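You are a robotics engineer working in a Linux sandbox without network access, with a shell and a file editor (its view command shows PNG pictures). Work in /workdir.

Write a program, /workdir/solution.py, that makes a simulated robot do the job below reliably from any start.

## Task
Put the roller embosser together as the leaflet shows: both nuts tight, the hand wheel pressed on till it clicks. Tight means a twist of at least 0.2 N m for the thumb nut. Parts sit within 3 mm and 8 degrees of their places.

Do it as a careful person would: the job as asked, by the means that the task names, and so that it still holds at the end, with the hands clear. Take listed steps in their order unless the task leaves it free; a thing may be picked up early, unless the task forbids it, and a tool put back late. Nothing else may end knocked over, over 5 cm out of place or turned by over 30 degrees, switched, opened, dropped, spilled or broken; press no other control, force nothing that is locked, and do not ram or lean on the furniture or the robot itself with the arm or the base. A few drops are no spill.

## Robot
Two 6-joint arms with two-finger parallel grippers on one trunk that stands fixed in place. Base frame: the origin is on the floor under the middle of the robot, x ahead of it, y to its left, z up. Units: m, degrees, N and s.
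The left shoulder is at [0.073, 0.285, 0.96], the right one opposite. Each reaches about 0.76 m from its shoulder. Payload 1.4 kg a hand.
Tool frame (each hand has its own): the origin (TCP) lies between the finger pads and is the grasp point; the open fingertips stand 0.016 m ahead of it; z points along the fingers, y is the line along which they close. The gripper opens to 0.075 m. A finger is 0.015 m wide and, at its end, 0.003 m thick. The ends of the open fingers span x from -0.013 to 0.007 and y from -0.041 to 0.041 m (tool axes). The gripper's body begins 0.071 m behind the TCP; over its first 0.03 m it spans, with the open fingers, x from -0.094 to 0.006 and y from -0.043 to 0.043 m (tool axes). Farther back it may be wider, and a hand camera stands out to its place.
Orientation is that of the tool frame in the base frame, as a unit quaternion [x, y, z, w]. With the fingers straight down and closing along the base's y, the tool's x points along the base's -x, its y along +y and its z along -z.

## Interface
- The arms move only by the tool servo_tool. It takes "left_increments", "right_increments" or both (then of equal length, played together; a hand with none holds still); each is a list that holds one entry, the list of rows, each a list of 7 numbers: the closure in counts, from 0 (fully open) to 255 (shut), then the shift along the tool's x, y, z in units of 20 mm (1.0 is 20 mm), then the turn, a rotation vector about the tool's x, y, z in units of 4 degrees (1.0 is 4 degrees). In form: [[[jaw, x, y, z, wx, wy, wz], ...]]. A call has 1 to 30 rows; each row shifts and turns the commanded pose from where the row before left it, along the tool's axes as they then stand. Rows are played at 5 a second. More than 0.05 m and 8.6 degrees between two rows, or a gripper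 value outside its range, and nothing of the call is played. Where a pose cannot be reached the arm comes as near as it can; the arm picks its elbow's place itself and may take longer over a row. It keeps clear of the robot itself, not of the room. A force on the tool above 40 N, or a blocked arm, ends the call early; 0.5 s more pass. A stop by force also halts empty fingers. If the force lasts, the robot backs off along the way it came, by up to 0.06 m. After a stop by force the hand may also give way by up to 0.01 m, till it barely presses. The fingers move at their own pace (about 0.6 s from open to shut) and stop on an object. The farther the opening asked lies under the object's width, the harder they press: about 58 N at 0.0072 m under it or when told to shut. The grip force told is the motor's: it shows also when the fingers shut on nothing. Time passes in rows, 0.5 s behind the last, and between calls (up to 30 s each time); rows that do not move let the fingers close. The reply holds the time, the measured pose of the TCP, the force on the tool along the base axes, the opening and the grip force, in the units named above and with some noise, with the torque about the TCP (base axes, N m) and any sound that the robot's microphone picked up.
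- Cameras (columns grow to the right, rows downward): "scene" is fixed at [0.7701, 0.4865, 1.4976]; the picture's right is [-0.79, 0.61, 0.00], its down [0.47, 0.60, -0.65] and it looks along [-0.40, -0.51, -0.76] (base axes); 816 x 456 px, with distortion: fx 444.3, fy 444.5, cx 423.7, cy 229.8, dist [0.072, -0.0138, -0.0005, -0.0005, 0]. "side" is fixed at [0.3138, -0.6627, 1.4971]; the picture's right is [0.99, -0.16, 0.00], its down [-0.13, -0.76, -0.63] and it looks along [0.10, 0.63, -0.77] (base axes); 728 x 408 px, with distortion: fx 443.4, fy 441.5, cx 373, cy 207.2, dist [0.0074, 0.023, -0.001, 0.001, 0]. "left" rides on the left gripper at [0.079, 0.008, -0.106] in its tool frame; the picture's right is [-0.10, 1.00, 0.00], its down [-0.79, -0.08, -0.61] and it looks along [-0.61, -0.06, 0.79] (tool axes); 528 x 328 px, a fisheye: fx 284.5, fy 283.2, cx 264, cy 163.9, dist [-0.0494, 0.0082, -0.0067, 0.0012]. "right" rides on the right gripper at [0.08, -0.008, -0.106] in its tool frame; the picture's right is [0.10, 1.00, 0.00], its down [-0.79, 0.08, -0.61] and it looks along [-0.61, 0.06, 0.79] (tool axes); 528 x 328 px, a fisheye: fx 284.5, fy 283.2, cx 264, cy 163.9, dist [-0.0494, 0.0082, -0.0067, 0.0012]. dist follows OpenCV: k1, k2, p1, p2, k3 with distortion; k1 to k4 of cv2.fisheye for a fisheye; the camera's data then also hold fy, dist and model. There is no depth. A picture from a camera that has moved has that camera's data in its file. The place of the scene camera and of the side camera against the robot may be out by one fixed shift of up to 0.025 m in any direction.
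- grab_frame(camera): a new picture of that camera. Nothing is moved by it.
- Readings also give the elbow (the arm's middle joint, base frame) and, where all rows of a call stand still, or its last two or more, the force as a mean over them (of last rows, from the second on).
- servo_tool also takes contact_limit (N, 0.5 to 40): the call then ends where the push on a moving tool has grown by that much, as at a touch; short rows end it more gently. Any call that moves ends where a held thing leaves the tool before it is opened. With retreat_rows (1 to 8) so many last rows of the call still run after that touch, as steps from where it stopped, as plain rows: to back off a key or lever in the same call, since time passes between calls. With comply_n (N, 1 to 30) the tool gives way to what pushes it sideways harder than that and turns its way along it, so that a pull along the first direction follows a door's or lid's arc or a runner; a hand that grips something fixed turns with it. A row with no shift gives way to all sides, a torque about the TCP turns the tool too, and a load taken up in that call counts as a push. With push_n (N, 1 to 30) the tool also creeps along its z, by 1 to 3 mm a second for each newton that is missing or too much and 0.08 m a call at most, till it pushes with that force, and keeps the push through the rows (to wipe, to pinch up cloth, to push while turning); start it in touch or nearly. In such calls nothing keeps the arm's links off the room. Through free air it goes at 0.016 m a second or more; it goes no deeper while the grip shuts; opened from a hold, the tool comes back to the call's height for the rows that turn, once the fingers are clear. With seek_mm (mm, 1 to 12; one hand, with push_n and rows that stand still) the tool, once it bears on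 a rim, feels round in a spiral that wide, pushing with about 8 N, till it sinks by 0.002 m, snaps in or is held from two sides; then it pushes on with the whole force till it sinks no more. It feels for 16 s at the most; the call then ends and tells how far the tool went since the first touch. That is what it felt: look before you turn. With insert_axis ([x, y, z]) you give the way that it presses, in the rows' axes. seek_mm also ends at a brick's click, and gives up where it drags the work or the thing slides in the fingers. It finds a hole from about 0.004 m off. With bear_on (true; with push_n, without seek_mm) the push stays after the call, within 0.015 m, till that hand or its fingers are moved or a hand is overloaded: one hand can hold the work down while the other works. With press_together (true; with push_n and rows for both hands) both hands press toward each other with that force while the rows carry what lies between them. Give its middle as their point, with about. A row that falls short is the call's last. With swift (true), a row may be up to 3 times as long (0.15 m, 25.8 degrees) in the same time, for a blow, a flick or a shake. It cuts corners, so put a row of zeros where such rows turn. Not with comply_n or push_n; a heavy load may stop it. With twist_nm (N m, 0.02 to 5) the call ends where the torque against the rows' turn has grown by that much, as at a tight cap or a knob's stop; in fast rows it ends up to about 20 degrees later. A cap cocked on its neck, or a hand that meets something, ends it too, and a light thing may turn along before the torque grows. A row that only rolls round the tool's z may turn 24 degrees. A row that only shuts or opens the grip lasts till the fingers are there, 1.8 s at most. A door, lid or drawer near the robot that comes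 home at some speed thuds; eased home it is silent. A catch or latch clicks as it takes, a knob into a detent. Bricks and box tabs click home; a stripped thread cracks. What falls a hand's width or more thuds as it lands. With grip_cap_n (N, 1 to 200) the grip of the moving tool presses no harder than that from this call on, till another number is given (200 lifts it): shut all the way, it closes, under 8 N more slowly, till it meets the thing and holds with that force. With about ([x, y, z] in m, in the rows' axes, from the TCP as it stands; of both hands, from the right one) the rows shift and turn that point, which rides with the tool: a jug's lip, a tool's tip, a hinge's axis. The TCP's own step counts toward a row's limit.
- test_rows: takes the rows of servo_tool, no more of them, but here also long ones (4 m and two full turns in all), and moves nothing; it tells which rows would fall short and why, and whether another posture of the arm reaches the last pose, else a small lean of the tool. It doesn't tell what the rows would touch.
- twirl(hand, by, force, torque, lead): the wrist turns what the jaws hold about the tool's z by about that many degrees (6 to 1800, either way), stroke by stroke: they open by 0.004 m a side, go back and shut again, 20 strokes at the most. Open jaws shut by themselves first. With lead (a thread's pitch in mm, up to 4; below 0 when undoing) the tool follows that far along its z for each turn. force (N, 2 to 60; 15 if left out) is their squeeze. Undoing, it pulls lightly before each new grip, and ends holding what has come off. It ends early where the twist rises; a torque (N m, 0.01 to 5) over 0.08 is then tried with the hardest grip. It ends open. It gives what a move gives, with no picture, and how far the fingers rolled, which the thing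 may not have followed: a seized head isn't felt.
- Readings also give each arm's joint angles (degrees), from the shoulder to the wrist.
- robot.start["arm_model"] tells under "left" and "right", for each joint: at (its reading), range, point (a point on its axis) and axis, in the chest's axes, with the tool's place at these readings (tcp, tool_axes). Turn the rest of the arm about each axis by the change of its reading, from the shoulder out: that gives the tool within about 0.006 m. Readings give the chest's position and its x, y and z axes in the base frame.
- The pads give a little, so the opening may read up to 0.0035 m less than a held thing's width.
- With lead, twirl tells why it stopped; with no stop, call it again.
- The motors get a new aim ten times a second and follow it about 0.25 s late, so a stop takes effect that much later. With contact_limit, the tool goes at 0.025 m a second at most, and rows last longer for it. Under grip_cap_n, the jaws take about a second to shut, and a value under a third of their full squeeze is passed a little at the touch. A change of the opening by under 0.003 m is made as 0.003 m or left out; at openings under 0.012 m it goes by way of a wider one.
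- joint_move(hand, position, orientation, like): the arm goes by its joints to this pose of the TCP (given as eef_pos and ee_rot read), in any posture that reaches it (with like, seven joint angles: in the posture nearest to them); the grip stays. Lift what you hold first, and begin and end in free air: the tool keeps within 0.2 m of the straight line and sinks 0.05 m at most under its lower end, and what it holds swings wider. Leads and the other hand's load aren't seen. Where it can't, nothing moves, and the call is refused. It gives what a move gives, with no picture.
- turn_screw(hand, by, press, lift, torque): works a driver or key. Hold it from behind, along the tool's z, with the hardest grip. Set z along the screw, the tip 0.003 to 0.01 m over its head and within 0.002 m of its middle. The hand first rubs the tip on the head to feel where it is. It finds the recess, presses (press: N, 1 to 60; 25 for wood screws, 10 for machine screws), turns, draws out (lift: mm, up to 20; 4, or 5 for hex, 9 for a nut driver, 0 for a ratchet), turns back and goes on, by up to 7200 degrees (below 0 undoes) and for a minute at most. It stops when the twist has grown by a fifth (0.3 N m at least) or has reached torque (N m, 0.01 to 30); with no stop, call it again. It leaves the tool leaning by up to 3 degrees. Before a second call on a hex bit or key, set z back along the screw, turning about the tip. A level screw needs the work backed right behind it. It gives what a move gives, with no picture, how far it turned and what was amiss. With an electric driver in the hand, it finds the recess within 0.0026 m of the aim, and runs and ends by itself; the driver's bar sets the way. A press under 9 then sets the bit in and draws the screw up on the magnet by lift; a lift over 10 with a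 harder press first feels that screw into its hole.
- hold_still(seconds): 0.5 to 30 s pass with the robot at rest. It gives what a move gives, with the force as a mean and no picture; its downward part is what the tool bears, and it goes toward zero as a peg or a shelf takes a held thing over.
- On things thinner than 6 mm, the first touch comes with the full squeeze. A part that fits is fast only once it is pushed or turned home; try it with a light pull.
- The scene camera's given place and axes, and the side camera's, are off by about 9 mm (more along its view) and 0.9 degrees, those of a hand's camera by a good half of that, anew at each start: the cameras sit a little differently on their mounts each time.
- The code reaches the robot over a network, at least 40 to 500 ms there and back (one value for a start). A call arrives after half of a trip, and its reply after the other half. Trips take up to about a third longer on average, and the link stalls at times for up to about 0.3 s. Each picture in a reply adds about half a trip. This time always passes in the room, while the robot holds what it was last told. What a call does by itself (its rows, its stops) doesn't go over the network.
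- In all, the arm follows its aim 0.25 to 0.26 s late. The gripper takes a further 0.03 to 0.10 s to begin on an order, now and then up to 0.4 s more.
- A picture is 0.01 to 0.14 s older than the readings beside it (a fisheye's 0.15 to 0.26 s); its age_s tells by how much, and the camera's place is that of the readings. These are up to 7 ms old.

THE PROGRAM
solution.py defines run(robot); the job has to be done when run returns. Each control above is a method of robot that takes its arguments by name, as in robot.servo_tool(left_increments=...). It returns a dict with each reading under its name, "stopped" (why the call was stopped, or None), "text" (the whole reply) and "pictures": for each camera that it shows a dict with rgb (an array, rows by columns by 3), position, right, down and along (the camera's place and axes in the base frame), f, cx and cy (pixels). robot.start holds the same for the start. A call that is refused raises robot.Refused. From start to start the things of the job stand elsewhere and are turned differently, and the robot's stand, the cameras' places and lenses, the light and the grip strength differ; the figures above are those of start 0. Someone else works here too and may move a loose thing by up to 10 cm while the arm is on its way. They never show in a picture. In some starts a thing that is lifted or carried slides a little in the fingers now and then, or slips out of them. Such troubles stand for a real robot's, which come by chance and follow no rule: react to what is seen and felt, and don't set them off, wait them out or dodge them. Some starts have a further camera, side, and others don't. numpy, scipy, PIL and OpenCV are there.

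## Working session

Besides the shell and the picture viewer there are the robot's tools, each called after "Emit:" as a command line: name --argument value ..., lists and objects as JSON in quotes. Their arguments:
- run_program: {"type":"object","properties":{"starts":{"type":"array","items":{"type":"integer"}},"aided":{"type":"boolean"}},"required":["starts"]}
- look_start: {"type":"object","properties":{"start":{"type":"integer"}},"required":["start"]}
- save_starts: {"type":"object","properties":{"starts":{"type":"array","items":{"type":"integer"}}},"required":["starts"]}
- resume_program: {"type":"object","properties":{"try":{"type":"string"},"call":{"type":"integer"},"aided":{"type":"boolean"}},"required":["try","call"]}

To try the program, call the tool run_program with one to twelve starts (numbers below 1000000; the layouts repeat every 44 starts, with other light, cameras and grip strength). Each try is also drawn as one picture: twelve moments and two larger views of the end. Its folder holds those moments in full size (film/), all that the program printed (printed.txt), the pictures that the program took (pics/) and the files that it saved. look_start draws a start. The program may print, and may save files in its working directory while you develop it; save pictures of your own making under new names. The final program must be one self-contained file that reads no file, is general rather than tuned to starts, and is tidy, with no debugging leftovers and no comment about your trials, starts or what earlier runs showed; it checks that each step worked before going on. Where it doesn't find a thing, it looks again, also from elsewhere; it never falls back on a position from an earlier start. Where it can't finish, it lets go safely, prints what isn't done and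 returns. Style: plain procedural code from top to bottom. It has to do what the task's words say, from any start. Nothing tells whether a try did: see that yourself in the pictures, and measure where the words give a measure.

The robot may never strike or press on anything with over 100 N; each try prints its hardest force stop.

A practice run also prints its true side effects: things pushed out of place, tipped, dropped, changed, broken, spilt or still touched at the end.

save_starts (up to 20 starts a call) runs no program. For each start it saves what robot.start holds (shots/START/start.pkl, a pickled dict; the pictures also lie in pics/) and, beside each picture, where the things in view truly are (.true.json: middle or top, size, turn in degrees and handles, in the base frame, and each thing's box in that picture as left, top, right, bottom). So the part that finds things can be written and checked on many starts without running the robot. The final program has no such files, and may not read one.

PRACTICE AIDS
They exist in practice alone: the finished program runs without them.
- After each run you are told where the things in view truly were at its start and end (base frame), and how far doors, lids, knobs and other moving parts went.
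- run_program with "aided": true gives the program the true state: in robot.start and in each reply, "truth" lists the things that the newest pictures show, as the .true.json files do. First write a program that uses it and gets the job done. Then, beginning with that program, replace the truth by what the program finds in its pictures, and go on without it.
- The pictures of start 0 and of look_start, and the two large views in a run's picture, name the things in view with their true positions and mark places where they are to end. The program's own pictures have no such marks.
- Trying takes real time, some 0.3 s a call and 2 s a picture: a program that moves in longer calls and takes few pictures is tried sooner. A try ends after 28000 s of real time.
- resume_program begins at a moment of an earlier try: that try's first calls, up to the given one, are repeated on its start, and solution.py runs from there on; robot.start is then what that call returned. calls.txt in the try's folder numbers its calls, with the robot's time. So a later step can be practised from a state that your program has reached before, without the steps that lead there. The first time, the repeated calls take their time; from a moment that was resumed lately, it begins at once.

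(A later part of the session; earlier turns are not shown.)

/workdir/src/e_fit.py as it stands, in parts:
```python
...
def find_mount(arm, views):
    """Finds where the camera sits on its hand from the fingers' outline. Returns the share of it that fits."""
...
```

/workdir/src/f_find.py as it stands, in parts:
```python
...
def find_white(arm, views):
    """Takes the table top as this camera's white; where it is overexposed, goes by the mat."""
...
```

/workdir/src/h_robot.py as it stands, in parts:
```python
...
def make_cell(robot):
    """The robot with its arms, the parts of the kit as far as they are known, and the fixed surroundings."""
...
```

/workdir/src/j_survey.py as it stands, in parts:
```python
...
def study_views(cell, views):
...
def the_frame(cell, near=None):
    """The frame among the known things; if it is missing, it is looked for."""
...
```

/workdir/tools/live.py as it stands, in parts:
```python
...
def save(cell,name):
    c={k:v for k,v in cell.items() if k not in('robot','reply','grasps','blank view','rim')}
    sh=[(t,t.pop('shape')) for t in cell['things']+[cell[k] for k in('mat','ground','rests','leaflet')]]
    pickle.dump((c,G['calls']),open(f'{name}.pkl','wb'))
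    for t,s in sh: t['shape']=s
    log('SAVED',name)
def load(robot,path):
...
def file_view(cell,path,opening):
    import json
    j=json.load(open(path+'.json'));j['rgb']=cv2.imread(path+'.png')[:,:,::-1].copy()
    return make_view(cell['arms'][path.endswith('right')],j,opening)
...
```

View /workdir/scratch/m1.png

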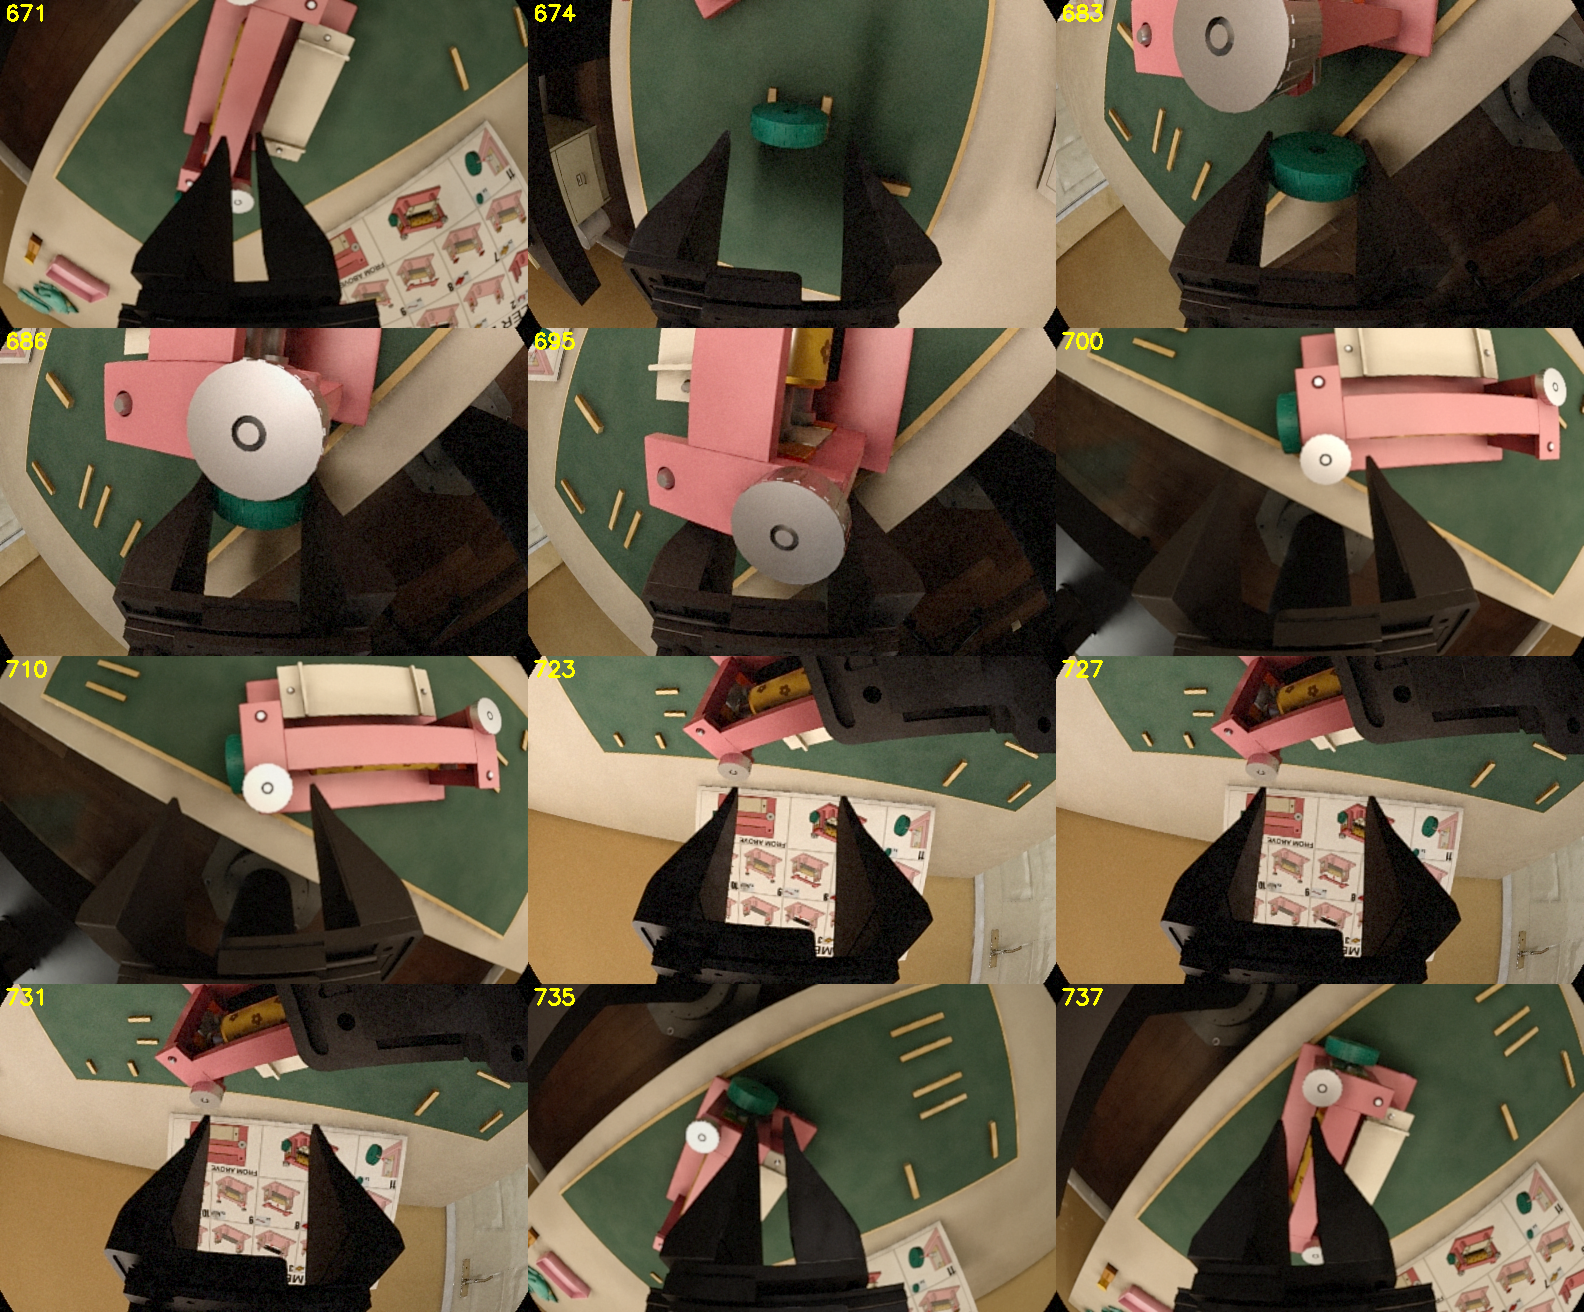

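View /workdir/scratch/m2.png

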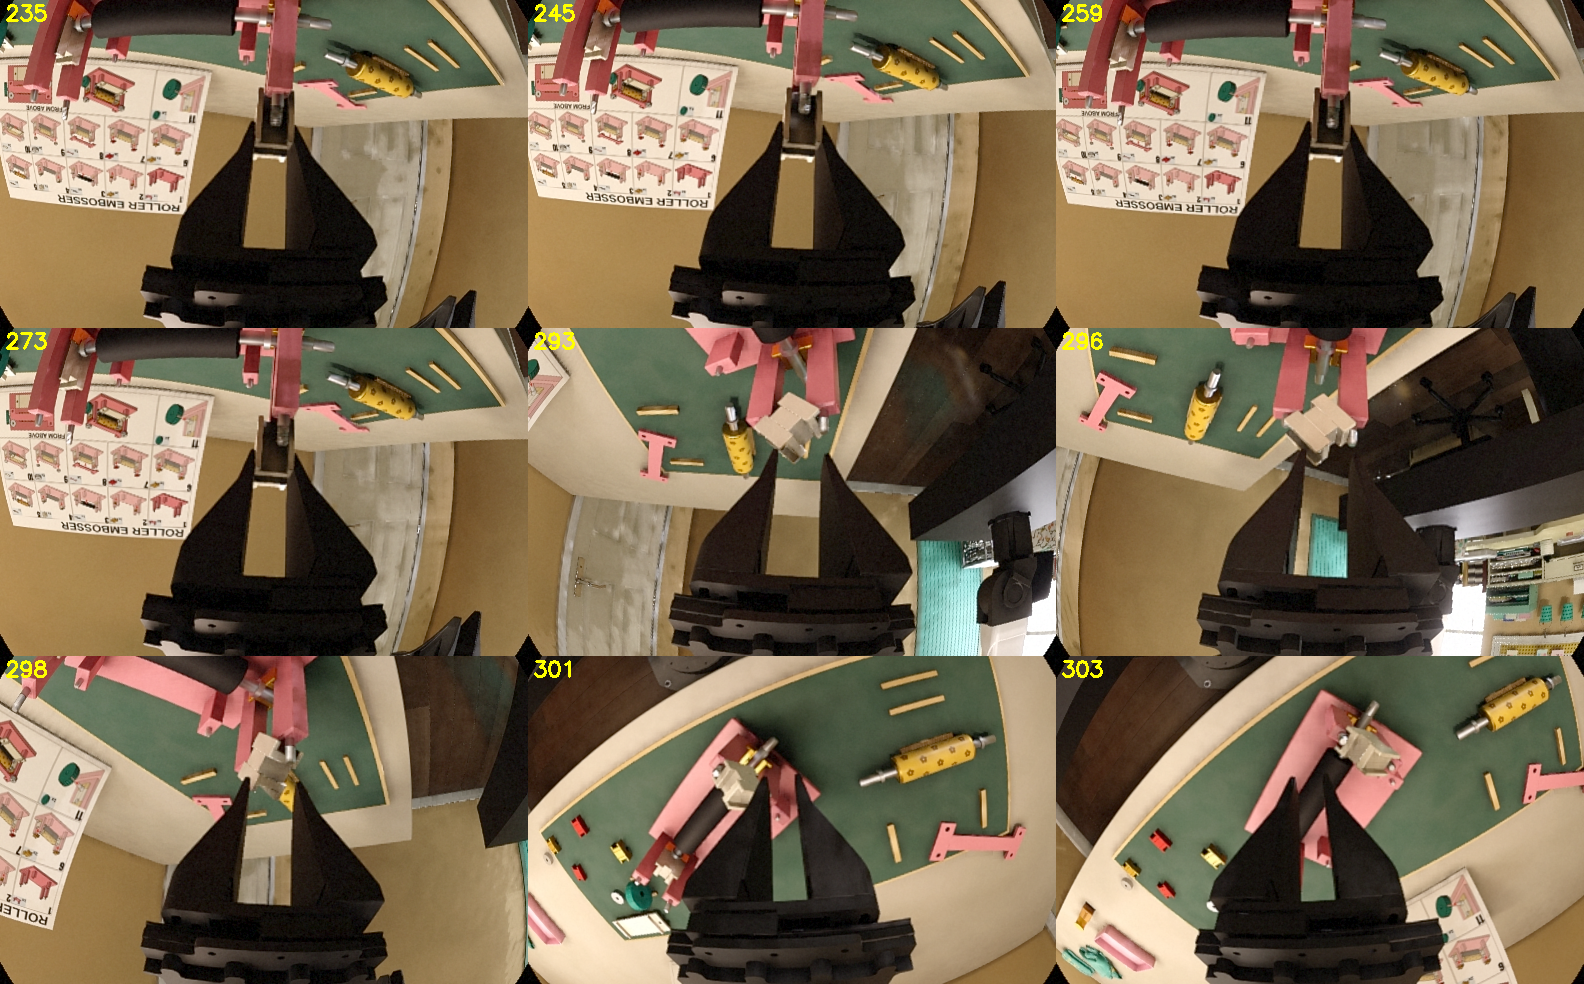

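```bash
cd /workdir; grep -n "wheel" src/d_parts.py; grep -n "def park" -A14 src/h_robot.py; grep -n "def search_thing" -A28 src/e_fit.py; grep -n "def make_cell" -A28 src/h_robot.py; grep -n "def make_view" -A14 src/*.py; grep -n "def make_thing" -A10 src/*.py;  grep -n "def spread_of" -A10 src/*.py; grep -n "def viewpoint" -A28 src/*.py; grep -n "clicked" src/h_robot.py; grep -n "^SLIDERS\|^SMALL\|^POST_TOP\|^STUD_TOP\|^LEAST_SUPPORT\|^PLATES\|^ROLLERS" src/*.py
```

```text
14:    """The origin is under the middle of the base; x runs toward the hand wheel, y away from the feed plate."""
53:    "wheel": make_shape([], [(0, (-7, 0, 0), 14, 24)], [(0, (x, 0, 0), 4) for x in (-7, 7)]),
65:COUNTS = {"frame": 1, "bridge": 1, "rubber": 1, "flower": 1, "feed": 1, "wheel": 1, "pad": 2, "half": 4, "double": 2, "nut": 2}
179:def park_joints(arm, swing=20):
180-    return np.radians([swing * np.sign(arm["shoulder"][1]), 0, 95, 76, 0, 0])
181-
182-
183:def park(cell, arm):
184-    tool = true_tool(arm, tool_at(arm, park_joints(arm)))
185-    if apart(tool_now(arm), tool)[0] > 0.02:
186-        travel(cell, arm, tool, 0)
187-
188-
189-def other_arm(cell, arm):
190-    return cell["arms"][arm is cell["arms"][0]]
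191-
192-
193-def viewpoint(cell, arm, spot, distance, aside=0, tilt=-10):
194-    """A tool pose from which the hand's camera sees the spot above the fingers, and what that pose costs."""
195-    ray = arm["mount"][:3, :3] @ unit(np.array([0, -0.3, 1]))
196-    headings, tilts = [grid.ravel() for grid in np.meshgrid(np.arange(-90, 91, 15), np.arange(-10, 51, 5))]
197-    rotations = Rotation.from_euler("ZY", np.c_[headings + heading(spot - arm["shoulder"]), -tilts], degrees=True).as_matrix() @ DOWN
185:def search_thing(views, thing, others):
186-    """Roughly aligns a thing with the views, within its spread."""
187-    shown = [(view, edges_of(view, thing, *visible_outline(view, thing, others))) for view in views]
188-    thing["pose"] = nudged(thing["pose"], search_step(shown, thing["pose"][:3, 3], thing["spread"]))
86:def make_cell(robot):
87-    """The robot with its arms, the parts of the kit as far as they are known, and the fixed surroundings."""
88-    arms = [{"hand": hand, "held": None, "beyond": np.zeros(6), "shunned": []} for hand in ("left", "right")]
89-    cell = {"robot": robot, "arms": arms, "mat": None, "things": [], "mirages": [], "grasps": {}, "clicked": False}
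90-    take_in(cell, robot.start)
91-    for arm in arms:
92-        swing_axis = robot.start["arm_model"][arm["hand"]]["point"][0]
93-        arm["shoulder"] = np.array([swing_axis[0], swing_axis[1], 0]) + robot.start["chest position"][2] * Z
94-        arm["error"], arm["error weights"] = usual_error(arm), first_error_weights(arm)
95-        arm["given mount"] = arm["mount"] = inverse(arm["read"]) @ given_pose(robot.start["pictures"][arm["hand"]])
96-        arm["aim"], arm["asked"] = arm["read"], arm["opening"]
97-    cell["blank view"] = {"rgb": robot.start["pictures"]["left"]["rgb"], "lens": robot.start["pictures"]["left"]}
98-    return cell
99-
100-
101-def through_joints(arm, waypoints):
102-    """Poses a row apart while the joints go through these sets of readings, slowly at both ends."""
103-    waypoints = np.vstack([joints_at(arm, arm["aim"]), waypoints])
104-    places = np.linspace(0, len(waypoints) - 1, 4 * len(waypoints) + 5)
105-    fine = np.transpose([np.interp(places, np.arange(len(waypoints)), joint) for joint in waypoints.T])
106-    tools = tool_at(arm, fine)
107-    rows = np.cumsum([0] + [max(distance / 0.044, angle / 7.6, 1e-6) for distance, angle in map(apart, tools[:-1], tools[1:])])
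108-    paces = np.ones(int(rows[-1] + 2.2))
109-    paces[0] = paces[-1] = 0.4
110-    marks = np.cumsum(paces) / paces.sum() * rows[-1]
111-    return list(tool_at(arm, np.transpose([np.interp(marks, rows, joint) for joint in fine.T])))
112-
113-
114-def needed_lift(cell, arm, tool):
src/e_fit.py:18:def make_view(arm, picture, opening):
src/e_fit.py-19-    view = {"rgb": picture["rgb"], "lens": {key: picture[key] for key in ("f", "fy", "cx", "cy", "dist")}, "arm": arm,
src/e_fit.py-20-            "opening": opening, "read": given_pose(picture) @ inverse(arm["given mount"]), **edge_images(picture["rgb"])}
src/e_fit.py-21-    view["camera"] = expected_camera(view)
src/e_fit.py-22-    return view
src/e_fit.py-23-
src/e_fit.py-24-
src/e_fit.py-25-def expected_camera(view, step=np.zeros(14)):
src/e_fit.py-26-    arm = view["arm"]
src/e_fit.py-27-    return true_tool(arm, view["read"], arm["error"] + step) @ arm["mount"]
src/e_fit.py-28-
src/e_fit.py-29-
src/e_fit.py-30-def hidden(view, points, others):
src/e_fit.py-31-    """Which points the gripper or one of the other things covers."""
src/e_fit.py-32-    mount, eye = view["arm"]["mount"], view["camera"][:3, 3]
src/e_fit.py:11:def make_thing(kind, where, spread=None):
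src/e_fit.py-12-    return {"kind": kind, "shape": SHAPES[kind], "pose": where, "spread": spread, "seat": None, "unsure": False, "misses": 0}
src/e_fit.py-13-
src/e_fit.py-14-
src/e_fit.py-15-STAND = make_thing("stand", np.eye(4))
src/e_fit.py-16-
src/e_fit.py-17-
src/e_fit.py-18-def make_view(arm, picture, opening):
src/e_fit.py-19-    view = {"rgb": picture["rgb"], "lens": {key: picture[key] for key in ("f", "fy", "cx", "cy", "dist")}, "arm": arm,
src/e_fit.py-20-            "opening": opening, "read": given_pose(picture) @ inverse(arm["given mount"]), **edge_images(picture["rgb"])}
src/e_fit.py-21-    view["camera"] = expected_camera(view)
src/e_fit.py:5:def spread_of(metres, degrees, axes=np.eye(3)):
src/e_fit.py-6-    """The covariance of a pose that is known so well along and about the given axes."""
src/e_fit.py-7-    both = np.kron(np.eye(2), axes)
src/e_fit.py-8-    return both @ np.diag(np.r_[np.ones(3) * metres, np.radians(np.ones(3) * degrees)] ** 2) @ both.T
src/e_fit.py-9-
src/e_fit.py-10-
src/e_fit.py-11-def make_thing(kind, where, spread=None):
src/e_fit.py-12-    return {"kind": kind, "shape": SHAPES[kind], "pose": where, "spread": spread, "seat": None, "unsure": False, "misses": 0}
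src/e_fit.py-13-
src/e_fit.py-14-
src/e_fit.py-15-STAND = make_thing("stand", np.eye(4))
src/h_robot.py:193:def viewpoint(cell, arm, spot, distance, aside=0, tilt=-10):
src/h_robot.py-194-    """A tool pose from which the hand's camera sees the spot above the fingers, and what that pose costs."""
src/h_robot.py-195-    ray = arm["mount"][:3, :3] @ unit(np.array([0, -0.3, 1]))
src/h_robot.py-196-    headings, tilts = [grid.ravel() for grid in np.meshgrid(np.arange(-90, 91, 15), np.arange(-10, 51, 5))]
src/h_robot.py-197-    rotations = Rotation.from_euler("ZY", np.c_[headings + heading(spot - arm["shoulder"]), -tilts], degrees=True).as_matrix() @ DOWN
src/h_robot.py-198-    tools = np.array([pose(rotation, spot - rotation @ (arm["mount"][:3, 3] + distance * ray)) for rotation in rotations])
src/h_robot.py-199-    costs = np.abs(tilts - tilt) + 0.4 * np.abs(headings - aside) + 30 * np.maximum(2 - joint_room(arm, tools), 0)
src/h_robot.py-200-    costs += 3000 * np.maximum(0.16 - np.hypot(*(tools[:, :2, 3] - arm["shoulder"][:2]).T), 0)
src/h_robot.py-201-    eyes = tools[:, :3, :3] @ arm["mount"][:3, 3] + tools[:, :3, 3]
src/h_robot.py-202-    costs += 60 * blocked(STAND["shape"]["pieces"], eyes, spot - 0.05 * X)
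src/h_robot.py-203-    best = np.argsort(costs)[:12]
src/h_robot.py-204-    lifts = np.array([needed_lift(cell, arm, tools[k]) for k in best])
src/h_robot.py-205-    choice = np.argmin(costs[best] + 500 * lifts)
src/h_robot.py-206-    return shift(z=lifts[choice]) @ tools[best[choice]], costs[best[choice]]
16:    cell["clicked"] |= any(sound in reply["text"] for sound in ("snap", "click"))
89:    cell = {"robot": robot, "arms": arms, "mat": None, "things": [], "mirages": [], "grasps": {}, "clicked": False}
src/d_parts.py:9:ROLLERS, COLLAR = ("rubber", "flower"), 7 * MM
src/g_detect.py:20:LEAST_SUPPORT = {"frame": 0.27, "bridge": 0.36, "rubber": 0.23, "flower": 0.22, "feed": 0.36, "wheel": 0.33,
src/k_plan.py:20:SLIDERS = ("half", "double", "pad")
src/k_plan.py:21:SMALL = SLIDERS + ("nut",)
```

Emit:
save_starts --starts '[1027,1035]'

```text
shots/1027: start.pkl, pics/000_scene.true.json, pics/000_right.true.json, pics/000_left.true.json, pics/000_side.true.json
shots/1035: start.pkl, pics/000_scene.true.json, pics/000_right.true.json, pics/000_left.true.json, pics/000_side.true.json
```

```bash
cd /workdir; cat src/k_plan.py; grep -n "^def seat_list" -A30 src/d_parts.py; grep -n "^SEATS" -B25 -A8 src/d_parts.py
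```

```text
# ---------------------------------------------------------------- planning how to take a part and where to put it

def seat(kind, name, y, z, x=0.0, turned=np.eye(4)):
    return {"kind": kind, "name": name, "pose": shift(x * MM, y * MM, z * MM) @ turned}


def pair(kind, name, z, turned=np.eye(4)):
    return [seat(kind, name, AXIS_Y, z, x, turned) for x in (-SLOT_X, SLOT_X)]


# The parts' places in the frame, in the leaflet's order.
SEATS = (pair("half", "lower half bearing", SILL + 7) + [seat("rubber", "rubber roller", AXIS_Y, SILL + 14)]
         + pair("double", "double bearing", SILL + 29) + [seat("flower", "flower roller", AXIS_Y, SILL + 44)]
         + pair("half", "upper half bearing", SILL + 51, turn(X, 180)) + pair("pad", "spring pad", SILL + 64)
         + [seat("bridge", "top bridge", AXIS_Y, POST_TOP + 3)]
         + [seat("nut", "thumb nut", AXIS_Y + s * STUD_Y, POST_TOP + 11, s * SLOT_X) for s in (-1, 1)]
         + [seat("feed", "feed plate", FEED_Y, FEED_TOP + 5.5), seat("wheel", "hand wheel", AXIS_Y, SILL + 14, 104)])
SLIDERS = ("half", "double", "pad")
SMALL = SLIDERS + ("nut",)
HALF_TURNS = [np.eye(4), turn(Z, 180)]
ALL_HALF_TURNS = HALF_TURNS + [turn(X, 180), turn(Y, 180)]
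ROLLS = [turn(X, angle) for angle in range(0, 360, 10)]
# The turns after which a part is the same as before.
SYMMETRIES = {"half": HALF_TURNS, "double": ALL_HALF_TURNS, "pad": ALL_HALF_TURNS, "bridge": HALF_TURNS, "feed": HALF_TURNS,
              "rubber": ROLLS, "flower": ROLLS, "wheel": ROLLS, "nut": [turn(Z, angle) for angle in range(0, 360, 15)]}
# These parts look the same from both sides. They go on the way round that they lie: a nut threads on from one side only.
TURNED_OVER = {"nut": turn(X, 180), "wheel": turn(Z, 180)}
LOOK_ALIKES = dict(SYMMETRIES, **{kind: SYMMETRIES[kind] + [one @ over for one in SYMMETRIES[kind]] for kind, over in TURNED_OVER.items()})


def patch(*boxes):
    """Points a millimetre apart on flat boxes."""
    grids = [np.meshgrid(*[spaced(*sorted(span), 1) for span in np.reshape(box, (3, 2))]) for box in boxes]
    return np.vstack([np.stack(grid, -1).reshape(-1, 3) for grid in grids])


def pinches(axis, width, lobes, anchors, depths, least, angles=range(0, 360, 10), extra=0.0):
    """Grasps across an axis, with an anchor so far before the TCP, whose fingers cover the least area (mm2) of each lobe."""
    closing, first, found = np.eye(3)[axis], Z if axis < 2 else X, []
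    for angle in angles:
        along = -spin(np.radians(angle) * closing) @ first
        for sign in (1, -1):
            axes = np.transpose([np.cross(sign * closing, along), sign * closing, along])
            for anchor in anchors:
                for aside, depth in [(aside, depth) for aside in (0, -4) for depth in depths]:
                    tcp = anchor - axes @ (aside, 0, depth)
                    x, _, z = np.transpose((np.vstack(lobes) - tcp) @ axes)
                    covered = (z < 14.5) & (x < 5.5) & (x > np.interp(-z, -FINGER[:, 0], FINGER[:, 1]) + 1)
                    area = min(part.sum() for part in np.split(covered, len(lobes)))
                    if area >= least:
                        cost = extra + 12 * np.sqrt(least / area) + 0.3 * abs(aside) + 0.08 * np.linalg.norm(anchor)
                        found.append((pose(axes, tcp * MM), width * MM, cost, axis))
    return found


def slider_grasps(height, upper, lower):
    top, middle = height / 2, [np.zeros(3)]
    face = patch((0, 0, -5.5, 5.5, lower - top, top - upper), *[(0, 0, t * 5.5, t * 16, -top, top) for t in (-1, 1)])
    depths = (5, 9, 12, 15, 19) if height > 20 else (5, 8, 10, 11.5, 13, 14.5)
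    flanges = {s: patch((s * 6.5, s * 9.5, 0, 0, -top, top)) for s in (-1, 1)}
    return (pinches(0, 19, [face], middle, depths, 40)
            + pinches(1, 32, list(flanges.values()), middle, depths, 5, extra=8)
            + [grasp for s, flange in flanges.items() for grasp in pinches(1, 32, [flange], [s * 8 * X], (6, 10), 22, extra=30)]
            + pinches(2, height, [patch((-9.5, 9.5, t * 5.5, t * 11, 0, 0)) for t in (-1, 1)], middle, (5, 8, 10), 8, extra=5))


def make_grasps(kind):
    """The grasps of a kind of part: poses of the tool in its frame, widths, costs and closing axes."""
    steep, middle = range(-50, 51, 10), [np.zeros(3)]
    if kind in SLIDERS:
        found = slider_grasps(*{"half": (14, 5, 0), "double": (30, 5, 5), "pad": (12, 0, 0)}[kind])
    elif kind in ROLLERS:
        found = pinches(1, 30, [patch((-49, 49, 0, 0, -1.5, 1.5))], np.outer((0, -15, 15, -28, 28), X), (8.5, 10.5), 30, steep)
    elif kind == "bridge":
        found = pinches(1, 24, [patch((-66, 66, 0, 0, -3, 3))], np.outer((0, -25, 25, -50, 50), X),
                        (9, 11, 12.5, 14, 14.7, 15.5), 10, steep)
        found += pinches(0, 24, [patch((80, 80, 13, 30, -3, 3))], [np.array([80, 22.5, 0])], (11, 12.5, 14), 15, steep, 30)
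        found += pinches(0, 24, [patch((80, 80, -13, -30, -3, 3))], [np.array([80, -22.5, 0])], (11, 12.5, 14), 15, steep, 30)
    elif kind == "feed":
        found = pinches(1, 44, [patch((-66, 66, 0, 0, -5.5, -1.5))], np.outer((0, -20, 20), X) - 3.5 * Z, (8, 10, 12), 25, steep)
        found += pinches(0, 3, [patch((48.5, 48.5, -22, 22, -1.5, 5.5))], np.outer((-12, 12), Y) + (48.5, 0, 2),
                         (11, 12.5, 14), 20, steep)
    elif kind == "nut":
        found = pinches(1, 26, [patch((-1.5, 1.5, 0, 0, -5, 5))], middle, (9, 11, 12, 13.5), 12)
        found += pinches(2, 10, [patch((-9, 9, -9, 9, 0, 0))], middle, (10, 14), 40, [90], 5)
    else:
        found = pinches(1, 48, [patch((-7, 7, 0, 0, -1.5, 1.5))], middle, (5, 9, 12, 14), 16, range(-60, 61, 10))
        found += pinches(0, 14, [patch((0, 0, -17, 17, -17, 17))], middle, (10, 18), 60, [0], 5)
    return dict(zip(("poses", "widths", "costs", "axes"), map(np.array, zip(*found))))


def rise_past(pieces, points, direction, margin):
    """How far the points have to move in a direction to be past the convex pieces, grown by the margin, for good."""
    planes, starts = np.vstack(pieces), np.cumsum([0] + [len(piece) for piece in pieces[:-1]])
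    slope = planes[:, :3] @ direction
    slope[np.abs(slope) < 1e-6] = 1e-6
    where = (margin - planes[:, 3:] - planes[:, :3] @ points.T) / slope[:, None]
    leave = np.minimum.reduceat(np.where(slope[:, None] > 0, where, np.inf), starts)
    arrive = np.maximum.reduceat(np.where(slope[:, None] < 0, where, -np.inf), starts)
    return leave[arrive < leave].max(initial=-1.0)


def needed_rise(tool, opening, things, direction, margin):
    """How far the gripper has to be drawn back in a direction to be clear of the things from there on."""
    gripper, rises = gripper_shape(opening), [-1.0]
    for thing in things:
        local = inverse(thing["pose"]) @ tool
        points, corners, way = apply(local, gripper["points"]), thing["shape"]["corners"], direction @ thing["pose"][:3, :3]
        low, high = corners.min(0) - 0.03, corners.max(0) + 0.03
        near = ((points > low) & (points < high)).all(1)
        if near.any():
            rises.append(rise_past(thing["shape"]["pieces"], points[near], way, margin))
            if thing["kind"] not in ("ground", "leaflet", "stand"):
                edges = apply(inverse(local), thing["shape"]["points"][::2])
                rises.append(rise_past(gripper["pieces"], edges[np.abs(edges[:, 1]) < 0.07], -direction @ tool[:3, :3], margin))
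    return max(rises)


# The gripper's outermost points: those of a finger, which move with it, and those of the body and the camera.
FINGER_POINTS = np.array([(6, 0, 16), (-4.7, 0, 16), (6, 2.6, 16), (-4.7, 2.6, 16),
                          (-13.2, 2, 8), (-12, 8, -12), (-45, 7, -26), (-94, 10, -42)]) * MM
BODY_POINTS = np.array([(x, y, z) for x, half_width, z in ((-96, 48, -56), (8, 48, -56), (98, 22, -92))
                        for y in (-half_width, 0, half_width)]) * MM
LEAST_GAP = {"bridge": 0.2 * MM, "nut": 0.8 * MM}
# How far a part may be left to fall or slide into its place, and onto the mat.
MOST_DROP, MOST_DROP_ON_MAT = {"half": 18 * MM, "double": 12 * MM, "pad": 6 * MM, "rubber": 3 * MM, "flower": 3 * MM}, 5 * MM
REGRASP_COST = 45
# The last stretch to a grasp runs along the fingers.
APPROACH = 0.018
# Turns of the tool against a grasp (degrees). A part squares itself in closing fingers, and falls flat where it is let go tipped.
SQUARE = [(0, 0, 0)]
ASKEW = [(a, 0, b) for a in (0, 12, -12, 24, -24) for b in (0, 12, -12, 24, -24)]
TIPPED = [(0, a, 0) for a in (0, 12, -12, 24, -24)]


def outer_points(tools, openings):
    """For each tool pose and opening, the gripper's outermost points."""
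    finger = FINGER_POINTS + np.multiply.outer(openings, Y / 2)[:, None]
    points = np.hstack([finger, finger * (1, -1, 1), np.tile(BODY_POINTS, (len(tools), 1, 1))])
    return points @ tools[:, :3, :3].transpose(0, 2, 1) + tools[:, None, :3, 3]


def touching(points, things):
    """Which sets of points have one inside one of the things."""
    found = np.zeros(len(points), bool)
    if len(points):
        low, high = points.min((0, 1)), points.max((0, 1))
        for thing in things:
            corners = apply(thing["pose"], thing["shape"]["corners"])
            if (corners.min(0) < high).all() and (corners.max(0) > low).all():
                near = ((points > corners.min(0)) & (points < corners.max(0))).all(2) & ~found[:, None]
                found[np.nonzero(near)[0][distance_to(thing["shape"]["pieces"], apply(inverse(thing["pose"]), points[near])) < 0]] = True
    return found


def reach_costs(cell, tools, delicate=False, approach=None):
    """For each arm and tool pose, a cost that grows with the tilt, near the joints' ends and where the arm has failed before."""
    costs, tilts = [], np.degrees(np.arccos(np.clip(-tools[:, 2, 2], -1, 1)))
    for arm in cell["arms"]:
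        room = joint_room(arm, tools)
        if approach is not None:
            room = np.minimum(room, joint_room(arm, approach @ tools) + 3)
        close = np.maximum(0.15 - np.hypot(*(tools[:, :2, 3] - arm["shoulder"][:2]).T), 0)
        roll = np.abs(np.degrees(joints_at(arm, tools)[:, 4:])) @ (0.05, 0.03)
        failures = sum((np.linalg.norm(tools[:, :2, 3] - one[:2, 3], axis=1) < 0.03) & ((tools[:, :3, :3] * one[:3, :3]).sum((1, 2)) > 2.88)
                       for one in arm["shunned"])
        costs.append(np.where(room > 0, 0.2 * np.maximum(9 - room, 0) ** 2 + 1000 * close + roll + 25 * failures, np.inf))
    return np.array(costs) + 0.005 * tilts ** 2 + 0.02 * delicate * np.maximum(tilts - 15, 0) ** 2


def hover_pose(tool):
    return shift(z=0.022) @ tool @ shift(z=-APPROACH)


def obstacles(cell, thing):
    """What the hand has to keep clear of when it handles a part. The leaflet can only stand behind a small part."""
    behind = apply(inverse(cell["mat"]["pose"]) @ thing["pose"], thing["shape"]["corners"])[:, 0].max() - LEAFLET_ON_MAT[0, 3]
    leaflet = make_thing("leaflet", cell["mat"]["pose"] @ shift(max(behind, 0) * (thing["kind"] in SMALL)) @ LEAFLET_ON_MAT)
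    return [other for other in cell["things"] + [cell["rests"], cell["rim"], leaflet] if other is not thing]


def station(cell, thing, where, role, skews=SQUARE):
    """A pose where a part is taken, laid down or seated, with the costs of that by arm, variant (symmetry and skew) and grasp."""
    kind = thing["kind"]
    if kind not in cell["grasps"]:
        cell["grasps"][kind] = make_grasps(kind)
    grasps, symmetries = cell["grasps"][kind], np.array(SYMMETRIES[kind] * len(skews))
    skews = np.repeat(skews, len(SYMMETRIES[kind]), axis=0)
    turns = np.array([nudged(np.eye(4), np.r_[0, 0, 0, np.radians(angles)], 0.01 * Z) for angles in skews])
    poses, sizes = where @ symmetries, np.linalg.norm(skews, axis=1)
    usable, approach = np.einsum("vi,gij,vj->vg", poses[:, 2, :3], grasps["poses"][:, :3, :3], turns[:, :3, 2]) < -0.55, None
    if role == "seat":
        usable &= grasps["axes"] == (0 if kind in SLIDERS + ("feed",) else 1)
        entry = entry_rise(kind, inverse(cell["frame"]["pose"]) @ where)
        approach = shift(*(entry + 7 * MM) * cell["frame"]["pose"][:3, :3] @ guide_axes(kind)[:, 2])
    variant, grasp = np.nonzero(usable)
    tools = poses[variant] @ grasps["poses"][grasp] @ turns[variant]
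    drops = {"take": 0 * sizes, "lay": MOST_DROP_ON_MAT + 0.2 * MM * sizes, "seat": 0 * sizes + MOST_DROP.get(kind, 0)}[role]
    points = outer_points(tools, grasps["widths"][grasp] + 5 * MM) + drops[variant, None, None] * Z
    free = ~touching(points, [cell["ground"], STAND] + obstacles(cell, thing))
    costs = np.full((2,) + usable.shape, np.inf, np.float32)
    variant, grasp, reach = variant[free], grasp[free], reach_costs(cell, tools[free], role == "seat" and kind in SMALL, approach)
    costs[:, variant, grasp] = reach + grasps["costs"][grasp] / 2 + sizes[variant]
    return {"role": role, "poses": poses, "symmetries": symmetries, "turns": turns, "sizes": sizes, "drops": drops,
            "costs": costs, "best": costs.min(1), "checked": {}}


def check_grasp(cell, thing, place, variant, grasp):
    """Raises the cost of a grasp at a station by what stands in its way, and notes how it is done. Returns the rise in cost."""
    kind, grasps, others = thing["kind"], cell["grasps"][thing["kind"]], obstacles(cell, thing)
    tool, width = place["poses"][variant] @ grasps["poses"][grasp] @ place["turns"][variant], grasps["widths"][grasp]
    held, rise, extra = tool @ inverse(grasps["poses"][grasp]), 0.0, np.inf
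    way = cell["frame"]["pose"][:3, 0] if (kind, place["role"]) == ("wheel", "seat") else Z
    if place["role"] == "take":
        for side, margin, cost in ((7, 3, 0), (4.5, 2, 6), (3, 0.8, 20)):
            opening = min(width + (2 * side + 0.45 * place["sizes"][variant]) * MM, 0.074)
            if (needed_rise(tool, opening, [cell["ground"]], Z, LEAST_GAP.get(kind, 1.2 * MM)) <= 0
                    and needed_rise(tool, opening, others, -tool[:3, 2], margin * MM) <= 0):
                eye = apply(hover_pose(tool), cell["arms"][0]["mount"][:3, 3] * (1, 0, 1))
                extra = cost + 40 * blocked(STAND["shape"]["pieces"], thing["pose"][None, :3, 3] - 0.015 * X, eye)[0]
                break
    else:
        opening = width + (5 if place["role"] == "seat" else 12) * MM
        rise = max(needed_rise(tool, opening, others + [cell["ground"]], way, 1.5 * MM), needed_rise(tool, width, others, way, 1.5 * MM), 0)
        if place["role"] == "lay":
            rise = max(rise, cell["mat"]["pose"][2, 3] - apply(held, thing["shape"]["corners"])[:, 2].min())
        if rise <= place["drops"][variant]:
            extra = 700 * rise
    passed = (tool, tool @ shift(z=-APPROACH) if place["role"] == "take" else shift(*0.055 * way[:2]) @ tool)
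    if extra < np.inf and any(needed_rise(one, opening, [STAND], Z, 0.01) > 0 for one in passed):
        extra = np.inf
    place["checked"][variant, grasp] = {"opening": opening, "rise": rise, "held": held, "pose": place["poses"][variant],
                                        "symmetry": place["symmetries"][variant], "skew": place["turns"][variant]}
    place["costs"][:, variant, grasp] += extra
    place["best"][:, grasp] = place["costs"][:, :, grasp].min(1)
    return extra


def cheapest_way(start, stages, goal):
    """The cheapest series of moves from the start by way of up to two stages: its cost, and for each move its ends, arm and grasp."""
    arriving, onward = [goal["best"]], []
    if stages:
        laying, taking = [np.array([stage[end]["best"] for stage in stages]) for end in (0, 1)]
        for _ in range(2):
            onward.append((taking + arriving[-1]).min((1, 2)) + REGRASP_COST)
            arriving.append((laying + onward[-1][:, None, None]).min(0))
    totals = [(start["best"] + table).min() for table in arriving]
    moves, here = [], start
    for level in range(int(np.argmin(totals)), -1, -1):
        arm, grasp = np.unravel_index((here["best"] + arriving[level]).argmin(), here["best"].shape)
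        there, following = stages[np.argmin(laying[:, arm, grasp] + onward[level - 1])] if level else (goal, None)
        moves.append((here, there, arm, grasp))
        here = following
    return min(totals), moves


def first_move(cell, thing, start, stages, goal, bound=np.inf):
    """The first move on the cheapest way all of whose grasps are free of obstacles, or None if that costs more than the bound."""
    for _ in range(1500):
        cost, moves = cheapest_way(start, stages, goal)
        if cost >= bound:
            break
        ends = [(place, place["costs"][arm, :, grasp].argmin(), grasp) for here, there, arm, grasp in moves for place in (here, there)]
        if not any(end[1:] not in end[0]["checked"] and check_grasp(cell, thing, *end) > 2 for end in ends):
            (_, there, arm, grasp), grasps = moves[0], cell["grasps"][thing["kind"]]
            taking, release = [place["checked"][variant, grasp] for place, variant, _ in ends[:2]]
            return {"cost": cost, "thing": thing, "arm": cell["arms"][arm], "final": there["role"] == "seat", "release": release,
                    "grasp": grasps["poses"][grasp], "width": grasps["widths"][grasp],
                    "opening": taking["opening"], "symmetry": taking["symmetry"], "skew": taking["skew"]}
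    return None


def room_on_mat(cell, things):
    """For each spot of the grid, how far it is from the things; tall things count as nearer."""
    room = np.full(GRID.shape[:2], np.inf)
    for thing in things:
        points = apply(inverse(cell["mat"]["pose"]) @ thing["pose"], thing["shape"]["skin"])
        for height in (-1, 0.02, 0.04, 0.08):
            free = np.ones(GRID.shape[:2], np.uint8)
            free[grid_places(points[points[:, 2] > height])] = 0
            room = np.minimum(room, 4 * MM * cv2.distanceTransform(free, cv2.DIST_L2, 5) - 0.6 * max(height, 0))
    return room


def grid_places(points):
    """The rows and columns of the grid's spots nearest to points given on the mat."""
    places = ((points[..., :2] - GRID[0, 0, :2]) / (4 * MM)).round().astype(int)
    return tuple(np.moveaxis(np.clip(places, 0, np.array(GRID.shape[:2]) - 1), -1, 0))


def useful_lies(kind):
    """The ways of lying from which a part can go on toward its place."""
    return [lie for lie, _ in LIES[kind] if lie is UPRIGHT or kind == "half" and lie is not ON_END]


def resting_places(cell, thing, lies, avoid=()):
    """Poses in which the part can lie on the mat: for each lie, heading and arm, one that it reaches well and that has room round it."""
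    kind, mat, found = thing["kind"], cell["mat"]["pose"], []
    room = room_on_mat(cell, cell["things"] + [cell["rests"]] + list(avoid))
    spots = GRID[::3, ::3][(np.abs(GRID[::3, ::3, :2]) < (MAT_HALF - 30) * MM).all(2)]
    distances = [np.abs(np.linalg.norm((apply(mat, spots) - arm["shoulder"])[:, :2], axis=1) - 0.31) for arm in cell["arms"]]
    for lie in lies:
        for yaw in range(0, 360 if kind == "wheel" or lie is ON_SIDE else 180, 20):
            outline_points = spots[:, None] + apply(turn(Z, yaw) @ lie, thing["shape"]["points"][::12])
            crowding = 4 * np.maximum(0.03 - room[grid_places(outline_points)].min(1), 0)
            crowding += 2 * np.maximum(np.abs(outline_points[..., :2]) - MAT_HALF * MM, 0).max((1, 2))
            for distance in distances:
                best = np.argmin(distance + crowding + (crowding > 0.1))
                found.append(resting(cell, kind, mat @ shift(*spots[best]) @ turn(Z, yaw) @ lie))
    return found


def plan_move(cell, things, where):
    """The next move of whichever of the parts is most easily brought to a pose in the frame, or None."""
    kind, best = things[0]["kind"], None
    goal, useful, every = station(cell, things[0], where, "seat"), useful_lies(kind), [lie for lie, _ in LIES[kind]]
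    for taking, lies, laying, good_enough in ((SQUARE, [], None, 55), (ASKEW, [], None, 70), (ASKEW, useful, SQUARE, 130),
                                              (ASKEW, useful, TIPPED, 260), (ASKEW, every, TIPPED, np.inf)):
        places = resting_places(cell, things[0], lies) if lies and kind not in ROLLERS else []
        stages = [(station(cell, things[0], place, "lay", laying if kind in SMALL else SQUARE), station(cell, things[0], place, "take"))
                  for place in places]
        for thing in things:
            start = station(cell, thing, thing["pose"], "take", taking if kind in SMALL + ("bridge",) else SQUARE)
            best = first_move(cell, thing, start, stages, goal, best["cost"] if best else np.inf) or best
        if best and best["cost"] < good_enough:
            break
    return best


def plan_aside(cell, thing, avoid):
    """A move of a part to a free spot that is clear of the things to be avoided, or None."""
    kind, best = thing["kind"], None
    start = station(cell, thing, thing["pose"], "take", ASKEW if kind in SMALL else SQUARE)
    for lies in (useful_lies(kind), [lie for lie, _ in LIES[kind]]):
        for place in [] if best else resting_places(cell, thing, lies, avoid):
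            goal = station(cell, thing, place, "lay", TIPPED if kind in SMALL else SQUARE)
            best = first_move(cell, thing, start, [], goal, best["cost"] if best else np.inf) or best
    return best


def plan_return(cell, arm):
    """How to lay the held part down again: where it was taken if that is easy with the present grip, else on a free spot."""
    thing, back, side = arm["held"], arm["way back"], int(arm is cell["arms"][1])
    kind, grasp = thing["kind"], inverse(arm["in hand"])
    on_table = back["pose"][2, 3] < cell["mat"]["pose"][2, 3] + 0.03
    if kind in ROLLERS or on_table and reach_costs(cell, (back["held"] @ grasp)[None])[side, 0] < 12:
        return back
    as_held = dict(cell, grasps={kind: {"poses": grasp[None], "widths": np.array([arm["width"]]), "costs": np.zeros(1)}})
    places = [station(as_held, thing, place, "lay", TIPPED) for place in resting_places(cell, thing, useful_lies(kind))]
    costs = np.array([place["costs"][side, :, 0] for place in places])
    for k, variant in zip(*np.unravel_index(np.argsort(costs, None)[:40], costs.shape)):
        if costs[k, variant] < np.inf and check_grasp(as_held, thing, places[k], variant, 0) < np.inf:
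            return places[k]["checked"][variant, 0]
    return back
```

```bash
cd /workdir; export OMP_NUM_THREADS=1 OPENBLAS_NUM_THREADS=1; sed -n 1,62p src/d_parts.py; sed -n 150,260p src/e_fit.py; cat > scratch/k1.py <<'E'
import sys,glob,os,types; sys.path[:0]=['/workdir/tools']
import live
from live import *
live.log=lambda *a:None
n=sys.argv[1];d=f'runs/048_start{n}'
st=pickle.load(open(f'shots/{n}/start.pkl','rb'))
cell=make_cell(types.SimpleNamespace(start=st))
fs=[f[:-4] for f in sorted(glob.glob(d+'/pics/???_*.png')) if f.endswith(('left.png','right.png'))][:14]
views=[file_view(cell,f,.075 if '000_' in f else .0145) for f in fs]
for arm in cell['arms']:
    own=[v for v in views[:4] if v['arm'] is arm];find_mount(arm,own);find_white(arm,own)
views=[file_view(cell,f,.075 if '000_' in f else .0145) for f in fs]
study_views(cell,views);cell['frame']=the_frame(cell)
print([(t['kind'],(t['pose'][:3,3]*1000).round()) for t in cell['things']])
save(cell,f'scratch/cell{n}')
E
(python scratch/k1.py 1027 & python scratch/k1.py 1035; wait); nproc
```

```text
# ---------------------------------------------------------------- the parts of the kit and the gripper (mm)

AXIS_Y, SLOT_X, STUD_Y = 17.5, 80.0, 21.0
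BASE_TOP, SILL, POST_TOP, STUD_TOP, PIN_TOP = 12.3, 24.0, 95.0, 111.4, 104.0
FEED_X, FEED_Y, FEED_TOP, FEED_PIN_TOP = 58.0, -34.5, 48.0, 56.5
BASE_HALF = np.array([94, 62.5]) * MM
ROLLERS, COLLAR = ("rubber", "flower"), 7 * MM
MAT_HALF, MAT_RIM, MAT_THICKNESS = np.array([150.0, 380.0]), 6.0, 9.0


def frame_shape():
    """The origin is under the middle of the base; x runs toward the hand wheel, y away from the feed plate."""
    boxes, rods = [(-94, 94, -62, 62.5, 0, BASE_TOP)], []
    for s in (-1, 1):
        boxes.append((s * 73.8, s * 86.2, AXIS_Y - 11.3, AXIS_Y + 11.3, BASE_TOP, SILL))
        boxes.append((s * 52, s * 64, FEED_Y - 11.8, FEED_Y + 11.8, BASE_TOP, FEED_TOP))
        rods.append((2, (s * FEED_X, FEED_Y, FEED_TOP), FEED_PIN_TOP - FEED_TOP, 1.9))
        for t in (-1, 1):
            boxes.append((s * 73.8, s * 86.2, AXIS_Y + t * 11.3, AXIS_Y + t * 30.1, BASE_TOP, POST_TOP))
            top, radius = (STUD_TOP, 2.8) if s == t else (PIN_TOP, 2.2)
            rods.append((2, (s * SLOT_X, AXIS_Y + t * STUD_Y, POST_TOP), top - POST_TOP, radius))
    return make_shape(boxes, rods, step=2)


def slider_shape(height, upper_groove, lower_groove):
    boxes = [(-9.5, 9.5, -5.5, 5.5, lower_groove - height / 2, height / 2 - upper_groove)]
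    for t in (-1, 1):
        boxes.append((-9.5, 9.5, t * 5.5, t * 11, -height / 2, height / 2))
        boxes += [(s * 6.5, s * 9.5, t * 11, t * 16, -height / 2, height / 2) for s in (-1, 1)]
    return make_shape(boxes)


def roller_shape(with_stub):
    rods = [(0, (-92, 0, 0), 189 if with_stub else 184, 4.9), (0, (-49.5, 0, 0), 99, 15),
            (0, (-70, 0, 0), 4.5, 7), (0, (65.5, 0, 0), 4.5, 7)]
    return make_shape([], rods + [(0, (97, 0, 0), 14, 3.8)] * with_stub, step=1.5)


SHAPES = {
    "frame": frame_shape(),
    "half": slider_shape(14, 5, 0),
    "double": slider_shape(30, 5, 5),
    "pad": slider_shape(12, 0, 0),
    "rubber": roller_shape(True),
    "flower": roller_shape(False),
    "bridge": make_shape([(-68, 68, -12, 12, -3, 3), (68, 92, -30, 30, -3, 3), (-68, -92, -30, 30, -3, 3)], [],
                         [(2, (s * SLOT_X, t * STUD_Y, z), 3.2) for s in (-1, 1) for t in (-1, 1) for z in (-3, 3)], 1.5),
    "feed": make_shape([(-66, 66, -22, 22, -5.5, -1.5), (47, 50, -22, 22, -1.5, 5.5), (-47, -50, -22, 22, -1.5, 5.5)], [],
                       [(2, (s * FEED_X, 0, z), 2.7) for s in (-1, 1) for z in (-5.5, -1.5)], 1.5),
    "nut": make_shape([], [(2, (0, 0, -5), 10, 13)], [(2, (0, 0, z), 2.8) for z in (-5, 5)]),
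    "wheel": make_shape([], [(0, (-7, 0, 0), 14, 24)], [(0, (x, 0, 0), 4) for x in (-7, 7)]),
    "mat": make_shape([np.r_[np.outer(MAT_HALF - MAT_RIM, (-1, 1)).ravel(), -0.6, 0]], step=5),
    "ground": make_shape([(-900, 900, -900, 900, -99, -MAT_THICKNESS), np.r_[np.outer(MAT_HALF, (-1, 1)).ravel(), -99, 0]], step=300),
    "rests": make_shape([(50, 112, y - 5, y + 5, 0, 8) for y in (180, 320)] + [(84, 128, y - 5, y + 5, 0, 8) for y in (-320, -220)]
                        + [(x - 3, x + 3, 215, 285, 0, 5) for x in (-111, -77, -32, 2)]
                        + [(x - 3, x + 3, -205, -175, 0, 8) for x in (6, 46)], step=3),
    "rim": make_shape([np.r_[np.outer(MAT_HALF, (-1, 1)).ravel(), -MAT_THICKNESS, -3.5]], step=15),
    "stand": make_shape([(-100, 163, -450, 450, 700, 863)], step=150),
    "leaflet": make_shape([(0, 310, -380, 320, -100, 0)], step=15),
}
def thinned(edges, count):
    """So many of the edge points, evenly spread along the edges."""
    total = np.cumsum(edges["length"])
    chosen = np.searchsorted(total, spaced(0, total[-1], total[-1] / count))
    return {key: values[chosen] for key, values in edges.items()}


def search_step(shown, pivot, spread, count=700):
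    """The small step of things that best brings their edges onto the lines of the views. Shown holds views with edges."""
    rng, root, groups = np.random.default_rng(0), np.linalg.cholesky(spread), []
    for view, edges in shown:
        if edges["length"].sum() > 40:
            edges = thinned(edges, 120)
            drift = edges["drift"] @ view["camera"][:3, :3].T
            drift = np.dstack([drift, np.cross((apply(view["camera"], edges["points"]) - pivot)[:, None], drift)])
            groups.append((line_field(view, 2.0), edges, (drift @ root).reshape(-1, 6)))
    tries = np.vstack([np.zeros(6), rng.normal(size=(2 * count, 6))])
    for shrink in (0.5, 0.3, 0.18, 0.1, 0):
        scores = -0.004 * (tries ** 2).sum(1)
        for field, edges, drift in groups:
            pixels = edges["pixels"] + (tries @ drift.T).reshape(len(tries), -1, 2)
            scores += agreement(field, pixels, edges["normals"]).mean(1) / len(groups)
        best = tries[np.argsort(-scores)[:15]]
        tries = np.vstack([best, best[rng.integers(15, size=count // 2)] + shrink * rng.normal(size=(count // 2, 6))])
    return root @ best[0]


def search_camera(view, things, others, spread):
    """Roughly aligns a view's camera with things whose places are known. The spread is that of the tool."""
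    pivot = (view["camera"] @ inverse(view["arm"]["mount"]))[:3, 3]
    parts = [edges_of(view, thing, *visible_outline(view, thing, others)) for thing in things]
    edges = {key: np.concatenate([part[key] for part in parts]) for key in parts[0]}
    view["camera"] = nudged(view["camera"], -search_step([(view, edges)], pivot, spread), pivot)


def search_thing(views, thing, others):
    """Roughly aligns a thing with the views, within its spread."""
    shown = [(view, edges_of(view, thing, *visible_outline(view, thing, others))) for view in views]
    thing["pose"] = nudged(thing["pose"], search_step(shown, thing["pose"][:3, 3], thing["spread"]))
[('frame', array([376.,  57., 747.])), ('bridge', array([591., 422., 750.])), ('rubber', array([353., 351., 762.])), ('flower', array([431., 351., 761.])), ('feed', array([ 550., -169.,  761.])), ('wheel', array([475., -89., 771.])), ('pad', array([ 409., -219.,  753.])), ('pad', array([ 340., -133.,  753.])), ('half', array([ 393., -146.,  754.])), ('half', array([ 481., -216.,  754.])), ('half', array([406., -79., 754.])), ('half', array([ 340., -241.,  754.])), ('double', array([ 512., -272.,  762.])), ('double', array([614., -74., 759.])), ('nut', array([ 480., -164.,  752.])), ('nut', array([ 358., -313.,  743.]))]
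[('frame', array([404.,  50., 748.])), ('bridge', array([549., 439., 757.])), ('rubber', array([353., 348., 763.])), ('flower', array([431., 348., 762.])), ('feed', array([ 549., -171.,  762.])), ('wheel', array([475., -92., 772.])), ('pad', array([ 387., -220.,  754.])), ('pad', array([ 340., -136.,  754.])), ('half', array([ 490., -225.,  755.])), ('half', array([405., -82., 755.])), ('half', array([ 476., -174.,  755.])), ('half', array([ 340., -244.,  755.])), ('double', array([584., -18., 763.])), ('double', array([ 411., -285.,  759.])), ('nut', array([ 352., -294.,  744.])), ('nut', array([ 505., -285.,  751.]))]
1
```

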